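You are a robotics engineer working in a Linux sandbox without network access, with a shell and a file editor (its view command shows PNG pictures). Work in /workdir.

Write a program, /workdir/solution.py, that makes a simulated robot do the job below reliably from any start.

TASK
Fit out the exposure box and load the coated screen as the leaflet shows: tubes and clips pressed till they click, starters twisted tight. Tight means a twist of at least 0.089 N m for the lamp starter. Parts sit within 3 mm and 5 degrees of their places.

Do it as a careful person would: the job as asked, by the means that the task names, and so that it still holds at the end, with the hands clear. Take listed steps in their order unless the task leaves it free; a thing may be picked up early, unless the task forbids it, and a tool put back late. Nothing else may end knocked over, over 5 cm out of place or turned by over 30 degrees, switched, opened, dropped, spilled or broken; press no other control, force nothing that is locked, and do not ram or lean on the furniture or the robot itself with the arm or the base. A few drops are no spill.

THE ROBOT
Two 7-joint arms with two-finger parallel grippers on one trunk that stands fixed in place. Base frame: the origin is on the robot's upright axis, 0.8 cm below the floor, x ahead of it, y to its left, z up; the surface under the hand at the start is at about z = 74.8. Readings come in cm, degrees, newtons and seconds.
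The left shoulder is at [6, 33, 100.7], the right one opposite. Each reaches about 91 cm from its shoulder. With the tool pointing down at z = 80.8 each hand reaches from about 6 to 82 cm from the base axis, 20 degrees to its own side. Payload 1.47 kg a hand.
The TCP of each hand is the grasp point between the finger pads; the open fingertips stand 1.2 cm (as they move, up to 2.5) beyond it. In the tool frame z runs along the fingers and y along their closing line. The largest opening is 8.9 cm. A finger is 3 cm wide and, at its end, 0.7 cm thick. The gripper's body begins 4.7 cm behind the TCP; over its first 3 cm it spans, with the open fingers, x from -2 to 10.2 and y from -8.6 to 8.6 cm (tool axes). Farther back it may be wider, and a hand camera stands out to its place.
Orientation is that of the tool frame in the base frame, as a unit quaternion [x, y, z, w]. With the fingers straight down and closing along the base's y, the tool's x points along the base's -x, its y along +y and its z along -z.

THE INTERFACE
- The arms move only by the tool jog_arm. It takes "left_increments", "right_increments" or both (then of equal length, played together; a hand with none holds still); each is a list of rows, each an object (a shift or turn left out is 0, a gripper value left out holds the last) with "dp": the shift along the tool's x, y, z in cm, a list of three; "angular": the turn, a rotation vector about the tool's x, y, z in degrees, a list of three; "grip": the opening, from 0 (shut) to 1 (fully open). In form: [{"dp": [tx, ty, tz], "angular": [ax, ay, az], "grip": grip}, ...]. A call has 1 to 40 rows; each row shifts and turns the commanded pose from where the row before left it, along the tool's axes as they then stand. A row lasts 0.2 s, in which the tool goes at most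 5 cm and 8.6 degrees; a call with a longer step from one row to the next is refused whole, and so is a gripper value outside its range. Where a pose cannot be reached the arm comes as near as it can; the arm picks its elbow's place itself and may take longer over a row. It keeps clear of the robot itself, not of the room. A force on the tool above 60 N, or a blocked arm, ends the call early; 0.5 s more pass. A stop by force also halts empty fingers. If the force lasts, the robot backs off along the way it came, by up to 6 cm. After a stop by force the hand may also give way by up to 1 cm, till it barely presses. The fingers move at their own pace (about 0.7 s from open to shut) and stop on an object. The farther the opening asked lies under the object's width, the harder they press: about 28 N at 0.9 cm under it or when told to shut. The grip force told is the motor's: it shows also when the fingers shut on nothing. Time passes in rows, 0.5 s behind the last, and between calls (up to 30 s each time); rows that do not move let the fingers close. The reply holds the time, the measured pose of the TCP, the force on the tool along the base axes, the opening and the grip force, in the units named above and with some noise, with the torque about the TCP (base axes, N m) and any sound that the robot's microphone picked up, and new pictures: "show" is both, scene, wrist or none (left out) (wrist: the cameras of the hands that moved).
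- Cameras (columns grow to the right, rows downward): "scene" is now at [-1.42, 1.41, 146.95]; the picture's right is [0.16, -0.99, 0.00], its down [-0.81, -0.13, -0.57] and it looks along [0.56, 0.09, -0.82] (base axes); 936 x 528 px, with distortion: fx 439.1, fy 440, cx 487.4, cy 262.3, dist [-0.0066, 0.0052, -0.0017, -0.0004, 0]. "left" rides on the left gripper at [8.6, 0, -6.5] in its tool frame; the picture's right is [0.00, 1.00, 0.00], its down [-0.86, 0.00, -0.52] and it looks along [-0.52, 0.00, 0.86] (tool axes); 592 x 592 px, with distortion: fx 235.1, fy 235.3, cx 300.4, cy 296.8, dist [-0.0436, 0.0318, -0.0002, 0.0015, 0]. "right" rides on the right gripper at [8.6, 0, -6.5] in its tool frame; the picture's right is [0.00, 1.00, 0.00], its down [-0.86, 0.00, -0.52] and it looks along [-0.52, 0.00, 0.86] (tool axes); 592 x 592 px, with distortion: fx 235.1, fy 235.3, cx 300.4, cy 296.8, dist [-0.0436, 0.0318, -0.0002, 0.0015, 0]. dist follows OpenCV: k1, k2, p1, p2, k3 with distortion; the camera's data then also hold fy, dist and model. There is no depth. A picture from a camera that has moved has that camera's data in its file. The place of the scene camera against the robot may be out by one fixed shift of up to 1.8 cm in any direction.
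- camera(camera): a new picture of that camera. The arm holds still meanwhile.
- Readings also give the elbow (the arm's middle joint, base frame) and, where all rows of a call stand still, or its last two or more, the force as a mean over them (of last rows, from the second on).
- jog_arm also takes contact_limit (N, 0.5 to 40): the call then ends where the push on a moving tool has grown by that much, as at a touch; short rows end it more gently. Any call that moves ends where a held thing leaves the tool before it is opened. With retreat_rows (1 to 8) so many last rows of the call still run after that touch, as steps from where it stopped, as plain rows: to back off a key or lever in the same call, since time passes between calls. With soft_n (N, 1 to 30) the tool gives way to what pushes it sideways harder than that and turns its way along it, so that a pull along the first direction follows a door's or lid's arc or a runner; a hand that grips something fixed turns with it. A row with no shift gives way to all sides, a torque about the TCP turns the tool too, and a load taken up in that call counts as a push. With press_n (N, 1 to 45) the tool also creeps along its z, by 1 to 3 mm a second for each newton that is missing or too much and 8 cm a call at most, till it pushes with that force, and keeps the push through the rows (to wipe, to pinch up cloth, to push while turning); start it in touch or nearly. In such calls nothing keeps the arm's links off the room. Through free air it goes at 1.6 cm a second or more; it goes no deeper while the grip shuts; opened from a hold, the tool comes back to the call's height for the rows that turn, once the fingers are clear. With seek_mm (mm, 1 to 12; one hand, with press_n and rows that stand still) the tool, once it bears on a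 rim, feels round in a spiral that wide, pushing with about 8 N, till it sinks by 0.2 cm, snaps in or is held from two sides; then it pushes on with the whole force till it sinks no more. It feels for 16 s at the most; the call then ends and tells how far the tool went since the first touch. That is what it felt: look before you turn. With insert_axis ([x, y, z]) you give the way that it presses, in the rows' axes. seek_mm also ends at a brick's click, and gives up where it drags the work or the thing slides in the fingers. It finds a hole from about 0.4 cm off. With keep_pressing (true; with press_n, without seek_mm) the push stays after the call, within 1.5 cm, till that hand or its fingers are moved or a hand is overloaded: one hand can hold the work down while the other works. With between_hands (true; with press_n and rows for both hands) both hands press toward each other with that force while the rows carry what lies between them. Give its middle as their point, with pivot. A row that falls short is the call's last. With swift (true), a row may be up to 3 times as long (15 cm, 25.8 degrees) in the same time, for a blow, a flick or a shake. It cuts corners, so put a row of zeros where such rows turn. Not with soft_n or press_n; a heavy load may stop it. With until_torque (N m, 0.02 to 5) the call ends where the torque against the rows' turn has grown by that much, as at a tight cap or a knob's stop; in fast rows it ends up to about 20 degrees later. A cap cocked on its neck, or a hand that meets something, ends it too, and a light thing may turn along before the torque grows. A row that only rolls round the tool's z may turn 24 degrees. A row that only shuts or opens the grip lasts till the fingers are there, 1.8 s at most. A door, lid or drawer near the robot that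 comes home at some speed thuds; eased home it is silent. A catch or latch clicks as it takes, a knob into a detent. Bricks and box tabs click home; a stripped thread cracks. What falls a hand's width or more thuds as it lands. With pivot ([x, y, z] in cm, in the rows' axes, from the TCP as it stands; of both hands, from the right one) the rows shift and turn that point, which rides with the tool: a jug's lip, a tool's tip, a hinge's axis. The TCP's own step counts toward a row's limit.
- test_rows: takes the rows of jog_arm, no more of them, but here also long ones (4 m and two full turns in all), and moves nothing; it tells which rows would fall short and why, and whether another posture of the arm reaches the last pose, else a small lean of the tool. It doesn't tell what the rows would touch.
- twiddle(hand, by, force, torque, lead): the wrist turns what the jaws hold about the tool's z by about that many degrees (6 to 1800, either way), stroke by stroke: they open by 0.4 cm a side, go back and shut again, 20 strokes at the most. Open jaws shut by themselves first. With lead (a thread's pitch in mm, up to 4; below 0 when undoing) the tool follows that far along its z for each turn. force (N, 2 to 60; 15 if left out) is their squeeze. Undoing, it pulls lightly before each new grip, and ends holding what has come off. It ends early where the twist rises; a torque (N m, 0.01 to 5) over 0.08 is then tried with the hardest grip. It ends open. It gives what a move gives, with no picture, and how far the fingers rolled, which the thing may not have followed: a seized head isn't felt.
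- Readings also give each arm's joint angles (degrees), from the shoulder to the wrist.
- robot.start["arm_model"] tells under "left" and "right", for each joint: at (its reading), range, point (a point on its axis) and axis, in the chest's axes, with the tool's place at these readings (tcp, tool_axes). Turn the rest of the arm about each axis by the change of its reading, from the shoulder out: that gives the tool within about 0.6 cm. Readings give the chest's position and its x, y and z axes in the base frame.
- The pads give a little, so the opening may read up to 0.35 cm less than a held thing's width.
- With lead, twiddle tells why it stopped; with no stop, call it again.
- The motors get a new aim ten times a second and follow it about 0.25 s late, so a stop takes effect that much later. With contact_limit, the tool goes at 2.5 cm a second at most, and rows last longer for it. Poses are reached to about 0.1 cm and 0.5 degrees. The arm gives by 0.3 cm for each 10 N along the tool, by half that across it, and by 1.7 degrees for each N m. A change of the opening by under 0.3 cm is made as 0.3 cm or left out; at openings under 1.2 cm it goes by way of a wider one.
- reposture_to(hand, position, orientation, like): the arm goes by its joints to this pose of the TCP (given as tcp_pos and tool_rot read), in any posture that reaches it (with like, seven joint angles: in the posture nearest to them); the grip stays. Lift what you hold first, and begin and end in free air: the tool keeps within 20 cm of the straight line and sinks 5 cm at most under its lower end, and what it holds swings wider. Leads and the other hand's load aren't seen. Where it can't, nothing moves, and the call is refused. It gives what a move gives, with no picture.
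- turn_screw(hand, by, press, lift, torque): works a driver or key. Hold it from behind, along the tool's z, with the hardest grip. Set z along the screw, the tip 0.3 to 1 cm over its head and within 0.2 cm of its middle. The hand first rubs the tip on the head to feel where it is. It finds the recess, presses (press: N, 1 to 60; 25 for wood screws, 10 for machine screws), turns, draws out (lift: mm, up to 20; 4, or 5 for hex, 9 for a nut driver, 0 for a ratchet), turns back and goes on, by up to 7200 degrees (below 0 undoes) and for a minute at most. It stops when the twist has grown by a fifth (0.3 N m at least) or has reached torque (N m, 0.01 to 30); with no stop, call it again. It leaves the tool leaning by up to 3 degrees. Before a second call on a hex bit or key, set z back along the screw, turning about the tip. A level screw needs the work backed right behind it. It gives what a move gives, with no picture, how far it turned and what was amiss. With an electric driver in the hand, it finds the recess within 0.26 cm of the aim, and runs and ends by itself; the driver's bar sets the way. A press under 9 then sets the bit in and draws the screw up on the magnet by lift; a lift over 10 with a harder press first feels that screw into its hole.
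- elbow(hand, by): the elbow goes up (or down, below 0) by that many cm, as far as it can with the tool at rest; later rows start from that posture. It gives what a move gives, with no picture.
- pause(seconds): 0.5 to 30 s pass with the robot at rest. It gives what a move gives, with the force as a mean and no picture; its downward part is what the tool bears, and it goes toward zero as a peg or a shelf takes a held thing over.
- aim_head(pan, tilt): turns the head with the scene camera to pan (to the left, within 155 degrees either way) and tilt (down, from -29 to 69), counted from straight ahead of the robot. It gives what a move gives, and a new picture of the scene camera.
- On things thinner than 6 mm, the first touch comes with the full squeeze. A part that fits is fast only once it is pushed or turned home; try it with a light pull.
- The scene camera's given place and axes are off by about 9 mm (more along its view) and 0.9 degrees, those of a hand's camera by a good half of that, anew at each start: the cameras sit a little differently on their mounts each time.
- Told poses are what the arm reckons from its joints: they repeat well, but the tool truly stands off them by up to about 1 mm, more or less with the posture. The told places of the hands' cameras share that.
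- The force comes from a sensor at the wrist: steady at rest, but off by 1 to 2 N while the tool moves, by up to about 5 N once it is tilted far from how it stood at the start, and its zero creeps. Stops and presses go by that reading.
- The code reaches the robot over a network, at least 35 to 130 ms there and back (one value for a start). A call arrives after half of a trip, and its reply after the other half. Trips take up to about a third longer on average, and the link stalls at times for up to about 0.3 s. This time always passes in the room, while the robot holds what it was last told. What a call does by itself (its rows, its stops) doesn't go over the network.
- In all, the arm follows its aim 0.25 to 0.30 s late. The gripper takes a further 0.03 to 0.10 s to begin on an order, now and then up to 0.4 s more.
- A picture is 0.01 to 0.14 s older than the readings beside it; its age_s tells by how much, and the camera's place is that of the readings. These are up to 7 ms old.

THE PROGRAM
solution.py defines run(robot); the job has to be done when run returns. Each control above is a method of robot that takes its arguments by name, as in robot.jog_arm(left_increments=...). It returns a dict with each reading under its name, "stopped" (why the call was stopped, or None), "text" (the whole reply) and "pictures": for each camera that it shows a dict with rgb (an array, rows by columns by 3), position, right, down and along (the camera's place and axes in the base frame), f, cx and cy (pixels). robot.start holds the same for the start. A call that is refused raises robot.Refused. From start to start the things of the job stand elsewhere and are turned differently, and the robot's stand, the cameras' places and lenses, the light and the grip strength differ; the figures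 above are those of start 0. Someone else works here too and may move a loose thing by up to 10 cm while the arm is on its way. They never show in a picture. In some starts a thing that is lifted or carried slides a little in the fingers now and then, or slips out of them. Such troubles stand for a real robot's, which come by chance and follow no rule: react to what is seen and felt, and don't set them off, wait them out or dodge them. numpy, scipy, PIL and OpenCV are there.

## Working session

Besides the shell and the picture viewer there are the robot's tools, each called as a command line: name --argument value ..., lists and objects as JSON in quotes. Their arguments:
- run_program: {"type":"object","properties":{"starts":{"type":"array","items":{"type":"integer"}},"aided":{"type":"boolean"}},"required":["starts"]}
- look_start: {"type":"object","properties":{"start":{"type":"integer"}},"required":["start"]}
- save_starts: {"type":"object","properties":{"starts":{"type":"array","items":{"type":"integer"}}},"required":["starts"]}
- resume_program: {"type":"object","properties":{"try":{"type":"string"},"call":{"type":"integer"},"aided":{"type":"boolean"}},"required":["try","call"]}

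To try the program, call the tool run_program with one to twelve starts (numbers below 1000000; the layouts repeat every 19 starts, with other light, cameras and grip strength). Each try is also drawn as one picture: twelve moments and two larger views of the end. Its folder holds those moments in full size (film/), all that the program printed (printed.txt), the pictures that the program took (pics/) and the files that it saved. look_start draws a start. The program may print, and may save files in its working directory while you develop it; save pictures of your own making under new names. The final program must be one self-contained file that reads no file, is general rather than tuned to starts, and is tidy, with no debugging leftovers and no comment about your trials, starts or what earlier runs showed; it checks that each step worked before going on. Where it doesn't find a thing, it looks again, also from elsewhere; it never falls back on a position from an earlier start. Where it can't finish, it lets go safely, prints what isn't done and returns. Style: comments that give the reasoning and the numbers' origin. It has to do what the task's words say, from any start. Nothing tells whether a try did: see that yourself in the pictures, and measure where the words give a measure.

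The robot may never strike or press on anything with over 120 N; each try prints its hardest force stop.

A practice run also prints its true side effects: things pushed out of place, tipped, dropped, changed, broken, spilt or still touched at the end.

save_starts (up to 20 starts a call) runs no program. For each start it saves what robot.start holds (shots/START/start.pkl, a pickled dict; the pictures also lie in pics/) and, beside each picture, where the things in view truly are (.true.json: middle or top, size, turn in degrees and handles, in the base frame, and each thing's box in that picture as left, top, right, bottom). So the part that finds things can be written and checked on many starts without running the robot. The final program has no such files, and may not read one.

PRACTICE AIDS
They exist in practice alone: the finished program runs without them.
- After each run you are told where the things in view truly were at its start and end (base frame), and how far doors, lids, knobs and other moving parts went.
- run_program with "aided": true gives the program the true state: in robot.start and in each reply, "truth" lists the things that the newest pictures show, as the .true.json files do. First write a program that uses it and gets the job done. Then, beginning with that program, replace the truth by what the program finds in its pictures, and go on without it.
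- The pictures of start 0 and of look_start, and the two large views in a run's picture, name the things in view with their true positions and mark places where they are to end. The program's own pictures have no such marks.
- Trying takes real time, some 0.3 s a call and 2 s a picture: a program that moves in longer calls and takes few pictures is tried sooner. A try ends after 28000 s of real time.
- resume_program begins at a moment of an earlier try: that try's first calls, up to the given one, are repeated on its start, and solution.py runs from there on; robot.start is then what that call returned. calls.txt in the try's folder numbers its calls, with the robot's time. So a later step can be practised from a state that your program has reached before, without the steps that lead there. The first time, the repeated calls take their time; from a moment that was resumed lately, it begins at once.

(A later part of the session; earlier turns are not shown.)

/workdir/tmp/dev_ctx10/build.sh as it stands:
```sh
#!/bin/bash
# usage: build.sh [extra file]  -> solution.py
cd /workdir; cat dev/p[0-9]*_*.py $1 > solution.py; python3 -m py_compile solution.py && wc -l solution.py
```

```bash
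cd /workdir; ls runs/059_start170 | head; cat runs/059_start170/printed.txt
```

```text
calls.txt
film
film.png
pics
printed.txt
solution.py
All parts are fitted.
```

```bash
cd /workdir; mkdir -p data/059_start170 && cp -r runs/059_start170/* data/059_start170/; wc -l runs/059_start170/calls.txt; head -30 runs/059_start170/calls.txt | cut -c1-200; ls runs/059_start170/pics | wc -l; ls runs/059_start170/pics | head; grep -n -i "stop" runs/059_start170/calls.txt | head
```

```text
910 runs/059_start170/calls.txt
1 3.5 s reposture_to
2 7.2 s reposture_to
3 8.3 s aim_head
4 15.8 s jog_arm
5 16.6 s jog_arm
6 21.4 s jog_arm
7 22.2 s jog_arm
8 25.9 s jog_arm
9 26.7 s jog_arm
10 30.9 s jog_arm
11 31.7 s jog_arm
12 34.8 s jog_arm
13 35.6 s jog_arm
14 38.9 s jog_arm
15 39.7 s jog_arm
16 42.3 s jog_arm
17 43.1 s jog_arm
18 47.3 s jog_arm
19 54.2 s jog_arm
20 55.0 s jog_arm
21 61.2 s jog_arm
22 62.8 s elbow
23 63.6 s jog_arm
24 68.0 s jog_arm
25 68.9 s jog_arm
26 73.7 s jog_arm
27 74.5 s jog_arm
28 77.6 s jog_arm
29 78.4 s jog_arm
30 81.8 s jog_arm
216
000_left.json
000_left.png
000_right.json
000_right.png
000_scene.json
000_scene.png
004_scene.json
004_scene.png
007_left.json
007_left.png
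```

```bash
cd /workdir && cat dev/p4_arm.py; cat dev/dbg.py; cat dev/build.sh
```

```text
# ---------------------------------------------------------------- the arms

FULL_OPENING = 8.9
STILL = {"dp": [0, 0, 0]}
STIFFNESS = vec(90, 90, 40)  # N per cm: the arm's 67 across and 33 along, and some more to keep it calm
ROW_SHIFT, ROW_TURN = 4.0, 8.0  # a little under a row's limits of 5 cm and 8.6 degrees


class Trouble(Exception):
    """A step did not work out; `place` tells where to look, if not where work was last done."""

    def __init__(self, what, place=None):
        super().__init__(what)
        self.place = place


class Arm:
    """One arm: its kinematics, its latest readings and its moves."""

    def __init__(self, robot, side):
        self.robot, self.side = robot, side
        model, start = robot.start["arm_model"][side], robot.start
        chest = Pose(start["chest position"], np.array(start["chest axes"], float).T)
        self.points, self.axes = chest(model["point"]), unit(model["axis"]) @ chest.R.T
        self.zero, self.limits = vec(*model["at"]), np.array(model["range"], float)
        self.tool = chest @ Pose(model["tcp"], np.array(model["tool_axes"], float).T)
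        self.shoulder = self.points[0]
        self.sign = 1 if side == "left" else -1  # the arms mirror each other
        self.mount = Mount()
        self.part = self.hold = self.grasp = None  # what it holds, how, and that part's pose in the tool frame
        self.unloaded = np.zeros((2, 3))
        self.clicked = False
        self.read(start)

    def read(self, reply):
        side = self.side
        self.pose = Pose(reply[side + "_tcp_pos"], Rotation.from_quat(reply[side + "_tool_rot"]).as_matrix())
        self.wrench = np.array([reply[side + "_force"], reply[side + "_moment"]], float)
        self.push, self.moment = self.wrench - self.unloaded @ self.pose.R.T
        self.width, self.joints = reply[side + "_grip_width"], vec(*reply[side + "_joint angles"])
        self.clicked |= bool(re.search("heard.*(snap|click)", reply["text"]))
        if self.part:
            self.part.pose = self.pose @ self.grasp
        return reply

    # -- kinematics, for many postures at once

    def chain(self, joints):
        """The joints' points and axes and the tool's place and axes."""
        n = len(joints)
        R, shift = np.tile(np.eye(3), (n, 1, 1)), np.zeros((n, 3))
        points, axes = np.empty((n, 7, 3)), np.empty((n, 7, 3))
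        for j, angle in enumerate(np.radians(joints - self.zero).T):
            points[:, j], axes[:, j] = R @ self.points[j] + shift, R @ self.axes[j]
            K = np.cross(np.eye(3), self.axes[j])
            R = R @ (np.eye(3) + np.sin(angle)[:, None, None] * K + (1 - np.cos(angle))[:, None, None] * (K @ K))
            shift = points[:, j] - R @ self.points[j]
        return points, axes, R @ self.tool.p + shift, R @ self.tool.R

    def bearings(self, poses):
        """The camera's yaw counted from the arm's outward direction, 0 to 360 degrees.

        The last joint is at its stop near 0 and 360, so no move may cross there."""
        out, R = np.array([p.p - self.shoulder for p in poses]), np.array([p.R for p in poses])
        yaw = np.arctan2(-R[:, 1, 0] - R[:, 0, 1], R[:, 1, 1] - R[:, 0, 0])
        return np.degrees(yaw - np.arctan2(out[:, 1], out[:, 0])) % 360

    def polar(self, radius, azimuth, z, bearing=180.0, *lean):
        """A tool pose told from the shoulder."""
        p = flat(self.shoulder, azimuth)([radius, 0, 0])
        return aimed([p[0], p[1], z], azimuth + bearing, lean or (0, 0))

    def solve(self, poses):
        """Elbow-up joint angles for each pose, and how many degrees each has to spare.

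        Damped least squares, from a half-stretched posture that points toward the pose."""
        goal, wanted = np.array([p.p for p in poses]), np.array([p.R for p in poses])
        joints = np.tile(vec(0, 15, 0, 95, 0, 75, 0), (len(poses), 1))
        out, bearing = goal - 20 * wanted[:, :, 2] - self.shoulder, self.bearings(poses)
        joints[:, 0] = -self.sign * np.degrees(np.arctan2(out[:, 1], out[:, 0]))
        joints[:, 6] = self.sign * (bearing - 180)
        free = [0, 1, 3, 4, 5, 6]  # the third joint stays at 0, which keeps the elbow up
        for _ in range(14):
            points, axes, p, R = self.chain(joints)
            spin = 0.5 * np.cross(R, wanted, axis=1).sum(2)
            miss = np.c_[goal - p, 30 * spin]  # a radian counts as 30 cm
            J = np.concatenate([np.cross(axes, p[:, None] - points), 30 * axes], 2)[:, free]
            step = np.degrees(np.linalg.solve(J @ J.transpose(0, 2, 1) + 0.5 * np.eye(6), J @ miss[..., None])[..., 0])
            joints[:, free] += step / np.maximum(np.abs(step).max(1, keepdims=True) / 25, 1)
        # The robot places the elbow by itself, so its joints may differ from these by some 12 degrees.
        spare = np.minimum(joints - self.limits[:, 0], self.limits[:, 1] - joints).min(1) - 12
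        # The elbow is straight at 23 degrees and the wrist at 0; both are kept well bent.
        spare = np.min([spare, joints[:, 3] - 42, joints[:, 5] - 18, 158 - np.abs(bearing - 180)], 0)
        return joints, np.where(np.linalg.norm(miss, axis=1) < 0.2, spare, -90.0)

    # -- moves

    def rows(self, poses, shift=ROW_SHIFT, turning=ROW_TURN):
        """Rows that lead from where the tool is through the poses."""
        rows, last = [], self.pose
        for pose in poses:
            way, spin = pose.p - last.p, turn_of(last.R.T @ pose.R)
            n = int(max(norm(way) / shift, norm(spin) / turning)) + 1
            for k in range(n):
                axes = last.R @ turn(spin * k / n)
                rows.append({"dp": (way @ axes / n).tolist(), "angular": (spin / n).tolist()})
            last = pose
        return rows

    def jog(self, rows, **options):
        """Play rows, 40 to a call. The pads give by 0.35 cm; fingers that close by twice that have lost the part."""
        for k in range(0, len(rows), 40):
            reply = self.read(self.robot.jog_arm(**{self.side + "_increments": rows[k:k + 40]}, **options))
            if self.part and self.width < self.hold.width - 0.7:
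                part = self.let_go()
                raise Trouble(f"the {part.kind.name} slipped out of the fingers", part.pose.p)
            if reply["stopped"]:
                break
        return reply

    def go(self, *poses, shift=ROW_SHIFT, turning=ROW_TURN, opening=None, **options):
        """Move through the poses; a new opening is taken half way, where the hand is farthest from everything."""
        rows = self.rows(poses, shift, turning)
        if opening is not None:
            rows[len(rows) // 2]["grip"] = min(opening / FULL_OPENING, 1.0)
        return self.jog(rows, **options)

    def grip(self, opening):
        return self.jog([{"grip": float(np.clip(opening / FULL_OPENING, 0, 1))}])

    def lever(self):
        """How far from its middle the part is held."""
        return norm(self.hold.tool(PINCH) - self.part.hull.middle)

    def let_go(self):
        """Forget the held part, and return it."""
        part, self.part = self.part, None
        return part

    def reposture(self, pose):
        """Go there by the joints, ending with the elbow up."""
        self.read(self.robot.reposture_to(hand=self.side, position=pose.p.tolist(),
                                          orientation=Rotation.from_matrix(pose.R).as_quat().tolist(),
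                                          like=self.solve([pose])[0][0].tolist()))

    def raise_elbow(self):
        """Left to itself the elbow wanders down to the side over many moves, till the arm locks."""
        now, best = self.chain(np.vstack([self.joints, self.solve([self.pose])[0]]))[0][:, 3, 2]
        if now < best - 1.2:
            self.read(self.robot.elbow(hand=self.side, by=20))

    def route(self, start, goal, tuck):
        """Poses that swing round the shoulder from start to goal.

        The turning is done no farther out than `tuck`, and never across the wrist's stop. A hand that
        leant out to reach far leans less as it comes in, or its wrist would lock straight."""
        marks = [vec(norm((p.p - self.shoulder)[:2]), heading(p.p - self.shoulder), p.p[2], *self.bearings([p]),
                     *yaw_and_lean(p)[1]) for p in (start, goal)]
        marks[1:1] = [mark * min(tuck / mark[0], 1) ** vec(1, 0, 0, 0, 2, 2) for mark in marks]
        poses = [self.polar(*marks[0])]
        for one, other in zip(marks, marks[1:]):
            change = other - one
            way = norm([change[0], max(one[0], other[0]) * np.radians(change[1]), change[2]])
            n = int(np.ceil(1.1 * max(way / ROW_SHIFT, norm([change[1] + change[3], *change[4:]]) / ROW_TURN)))
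            poses += [self.polar(*(one + change * (k + 1) / n)) for k in range(n)]
        return poses

    def row(self, step):
        """The row for a small shift and turn in base axes."""
        return {"dp": (step[:3] @ self.pose.R).tolist(), "angular": (step[3:] @ self.pose.R).tolist()}

    def nudge(self, shift, spin=(0, 0, 0)):
        """One small step, and two still rows for a steady force reading."""
        return self.jog([self.row(np.r_[shift, spin]), STILL, STILL])

    def settle(self, pose):
        """Take out what the joints' play (0.1 cm, 0.5 degrees) has left of a move, to less than half of that."""
        for _ in range(3):
            miss = self.pose.step_to(pose)
            if norm(miss[:3]) < 0.04 and norm(miss[3:]) < 0.25:
                break
            self.go(pose, shift=0.5, turning=2.0)

    def tare(self):
        """Count forces from now. The sensor's errors turn with the tool, so they are kept in its axes."""
        self.jog([STILL] * 3)
        self.unloaded = self.wrench @ self.pose.R
        self.push, self.moment = np.zeros((2, 3))

    def give(self):
        """The step by which the arm gives for each newton of upward push, as measured from 32 to 75 cm out.

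        It gives along the tool, and the whole arm turns up about the shoulder."""
        out = (self.pose.p - self.shoulder) * LEVEL
        return np.r_[out / 2000 + (0.045 + out @ out / 83000) * UP, np.cross(out, UP) / 700]

    def bear(self, more, sinking=0.0, spin=(0, 0, 0)):
        """One step in touch that adds so many newtons straight down, and gives way to any force from the side."""
        step = -more * self.give()
        self.nudge(step[:3] + self.push * LEVEL / STIFFNESS - sinking * UP, step[3:] + spin)

    def press(self, goal, force):
        """Sink toward a pose, and up to 1 cm past it, till the push is `force` or something clicks.

        In free air (under 1.2 N, the sensor's creep) each step is steered back onto the line. In touch
        each adds 2.5 N, too little to shift the light box. Returns how far above the goal it ended."""
        sank = 0.0
        for _ in range(40):
            miss = self.pose.step_to(goal)
            if self.push[2] > force or self.clicked or miss[2] > 1.0:
                break
            if norm(self.push) < 1.2:
                self.nudge([*miss[:2], -0.2], miss[3:])
            else:
                self.bear(min(2.5, force + 1 - self.push[2]), sank, miss[3:] / 2)
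                sank = np.clip(self.pose.step_to(goal)[2] - miss[2], 0, 0.1)
        return self.pose.p[2] - goal.p[2]

    def shove(self, force):
        """Push that hard for a moment. Far out the arm gives so much for it that it cannot be kept up past a call."""
        step = (self.push[2] - force) * self.give() / 6
        self.jog([self.row(step)] * 6 + [STILL] * 3 + [self.row(-step)] * 6 + [STILL] * 2)

    def relax(self):
        """Take the push off, or the hand would jump when the fingers open."""
        for _ in range(5):
            if self.push[2] < 4 and norm(self.push[:2]) < 2:
                break
            self.bear(0.7 * (2 - self.push[2]))

    def look(self):
        """A picture at rest; the still row makes it come with the pose that belongs to it."""
        picture = self.jog([STILL], show="wrist")["pictures"][self.side]
        pads = BLACK if self.width > 8 else HIDES  # wide open they show sharply; beside a part they shade it
        return View(picture, self.mount, [Thing(gripper(self.width, pads), self.pose)])


# ======================= DEV logging wrapper =======================
import time as _time, pickle as _pickle, traceback as _tb
np.set_printoptions(linewidth=200, precision=2, suppress=True)
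_S = dict(n=0, t=0.0, truth=[], depth=0, log=None, pic=0, job=None)
def L(*a):
    if _S['log'] is None: _S['log'] = open('log.txt', 'w')
    print('[%d %.0f p%d]' % (_S['n'], _S['t'], _S['pic']) + ' ' * (1 + _S['depth']), *a, file=_S['log'], flush=True)
class _Proxy:
    def __init__(s, r): s._r = r; s.start = r.start; s.Refused = r.Refused
    def __getattr__(s, name):
        f = getattr(s._r, name)
        def g(**k):
            try: r = f(**k)
            except s._r.Refused as e:
                _S['n'] += 1; L('REFUSED', name, str(e)[:300]); raise
            _S['n'] += 1; _S['t'] = r.get('time_s', 0)
            if _S['t'] > 2600: raise RuntimeError('dev time cap')
            if r.get('truth'): _S['truth'] = r['truth']
            if r.get('pictures'): _S['pic'] += 1
            if r.get('stopped'): L('STOPPED', name, r['stopped'].split(':',1)[-1][:70])
            m = re.findall('heard[^\n]*', r['text'])
            if m: L(*m)
            t = [l for l in r['text'].split('\n') if l and not re.match('(left|right|time|chest|head|stopped|heard|picture)', l) or 'short' in l or 'first touch' in l]
            if t: L('TEXT', ' | '.join(t)[:300])
            if 'seek_mm' in k: L('seek:', [l for l in r['text'].split('\n') if not re.match('(left_|right_|time|chest|head|.* joints allow)', l)])
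            return r
        return g
def _true(part):
    T = _S['truth']; T = T.get('things', []) if isinstance(T, dict) else T
    c = part.pose(part.hull.middle); C = [t for t in T if t['name'] == part.kind.name and 'centre' in t]
    if not C: return ''
    t = min(C, key=lambda t: norm(vec(*t['centre']) - c))
    return 'err %s' % (c - t['centre']) + (' tilt %s' % t['tilt'] if t.get('tilt') else '')
def _d(x):
    if isinstance(x, Arm): return x.side
    if isinstance(x, Thing): return '%s@%s' % (x.kind.name if x.kind else '?', x.pose.p)
    if isinstance(x, Kind): return x.name
    if isinstance(x, Pose): return 'P%s' % x.p
    if isinstance(x, Option): return 'opt(%s c%.1f lean%.0f op%.1f %s)' % (x.arm.side, x.cost, angle_between((x.pose @ x.hold.tool).axis, -UP), x.opening, x.pose.p)
    if isinstance(x, (int, float, bool, np.floating, np.bool_)): return '%.2f' % x
    return ''
def _wrap(cls, name, after=None):
    f = getattr(cls, name)
    def g(s, *a, **k):
        L(name, *[_d(x) for x in a]); _S['depth'] += 1
        try:
            r = f(s, *a, **k)
            if after: L('=>', after(s, r, *a))
            return r
        except Trouble as e:
            if not getattr(e, 'told', 0): L('TROUBLE', e); e.told = 1
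            raise
        finally: _S['depth'] -= 1
    setattr(cls, name, g)
for _n in 'drag unwind survey look_again hand_over place set_down turn_over empty_hands feel_for_hole'.split():
    if hasattr(Job, _n): _wrap(Job, _n)
for _n in 'seat_tube seat_clip seat_starter lay_in'.split():
    _wrap(Job, _n, lambda s, r, arm, tool, *a: '%s off %s F %s M %s ' % (r, arm.pose.p - tool.p, arm.push, arm.moment) + ' '.join(s.__dict__.pop('twists', [])))
_wrap(Job, 'calibrate', lambda s, r, arm, *a: '%s %s box %s %.1f %s' % (arm.mount.error.p, turn_of(arm.mount.error.R), s.bench.box.pose.p, s.bench.box.pose.yaw, _true(s.bench.box)))
_wrap(Job, 'close_on', lambda s, r, arm, *a: 'w %.2f F %s j %s' % (arm.width, arm.push, arm.joints.round()))
_wrap(Job, 'push_home', lambda s, r, arm, tool: '%s off %s F %s' % (r, arm.pose.p - tool.p, arm.push)); _wrap(Job, 'click_in'); _wrap(Job, 'check_laid'); _wrap(Job, 'inspect'); _wrap(Job, 'wind_back'); _wrap(Job, 'holds_fast', lambda s, r, *a: r); _wrap(Job, 'tip_up', lambda s, r, arm, *a: 'tip %.0f F %s M %s w %.2f' % (arm.part.tip, arm.push, arm.moment, arm.width)); _wrap(Job, 'tip', lambda s, r, arm, *a: 'F %s M %s w %.2f' % (arm.push, arm.moment, arm.width))
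_wrap(Arm, 'press', lambda s, r, *a: '%.2f F %s click %s' % (r, s.push, s.clicked))
_wrap(Arm, 'reposture'); _wrap(Job, 'pick', lambda s, r, part, take, put: '%s WEIGHT %s %.1f w %.2f' % (r, part.kind.name, part.weight, take.arm.width))
_wrap(Bench, 'review', lambda s, r, *a: ' '.join(p.kind.name.split()[1][:3] + str(p.pose.p.round(1)) for p in s.loose))
_fit, _find = fit, Bench.find
def fit(thing, views, *a, **k):
    pose, share = _fit(thing, views, *a, **k)
    if not _S.get('quiet'): L('fit', thing.kind.name, len(views), 'step', thing.pose.step_to(pose), 'share %.2f' % share, _true(thing.at(pose)))
    if not _S.get('quiet'):
        _REC.append(dict(n=_S['n'], who=_tb.extract_stack()[-2].name, thing=_pl(thing), views=[(v.index, v.width, v.mount.error.p, v.mount.error.R, [_pl(t) for t in v.hand]) for v in views],
            others=[_pl(t) for t in a[0] if t is not thing and t not in k.get('riders', ())], args=a[1:], riders=[_pl(t) for t in k.get('riders', ())], result=(pose.p, pose.R, share), truth=_S['truth']))
    return pose, share
_REC = []
_fih = fit_in_hand
def fit_in_hand(part, tool, view, others, suspect):
    _S['quiet'] = 1; pose = _fih(part, tool, view, others, suspect); _S['quiet'] = 0
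    share = _fit(part.at(pose), [view], others, [1e-3] * 6, (2,))[1]; pin = tool @ Pose([0, 0, 1.5]); d = pin.inv() @ pose @ part.pose.inv() @ pin
    L('in hand', part.kind.name, 'step', d.p, turn_of(d.R).round(1), 'share %.2f' % share, 'was', _true(part), 'now', _true(part.at(pose)))
    _REC.append(dict(n=_S['n'], who='measure_grasp', thing=_pl(part), views=[(v.index, v.width, v.mount.error.p, v.mount.error.R, [_pl(t) for t in v.hand]) for v in [view]],
            others=[_pl(t) for t in others], riders=[], result=(pose.p, pose.R, share), truth=_S['truth']))
    return pose
def _pl(t): return (t.kind.name if t.kind else None, t.pose.p, t.pose.R)
_look = Arm.look
def _l(s):
    v = _look(s); v.index = _S['pic']; v.width = s.width; return v
Arm.look = _l
def _qfind(s, kind, *a, **k):
    _S['quiet'] = 1
    try: r = _find(s, kind, *a, **k)
    finally: _S['quiet'] = 0
    L('find', kind.name, len(r), np.sort([t[1] for t in s.tried])[::-1][:7])
    return r
Bench.find = _qfind
_fit_all = Job.fit_all
def _save(job, name):
    robot = job.robot
    for o in (job, *job.arms): o.robot = None
    try: L('STATE', name)
    finally:
        for o in (job, *job.arms): o.robot = robot
def _fa(s, kind):
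    L('=====', kind.name); return _fit_all(s, kind)
Job.fit_all = _fa
_do_all = Job.do_all
def _da(s):
    try: _do_all(s)
    except Trouble: raise
    except Exception:
        L(_tb.format_exc()); print(_tb.format_exc()[-700:]); raise
Job.do_all = _da
_run = run
def run(robot):
    t0 = _time.process_time()
    try: _run(_Proxy(robot))
    except Exception:
        L(_tb.format_exc()); print(_tb.format_exc()[-700:])
    _pickle.dump(_REC, open('fits.pkl', 'wb'))
    print('calls %d pics %d time %.0f cpu %.0f' % (_S['n'], _S['pic'], _S['t'], _time.process_time() - t0))
#!/bin/bash
# usage: build.sh [extra file]  -> solution.py ; without extra file = final (DEV lines stripped)
cd /workdir
if [ -n "$1" ]; then cat dev/p[0-9]*_*.py $@ > solution.py; else cat dev/p[0-9]*_*.py | grep -v '#DEV' > solution.py; fi
python3 -m py_compile solution.py && wc -l solution.py
```

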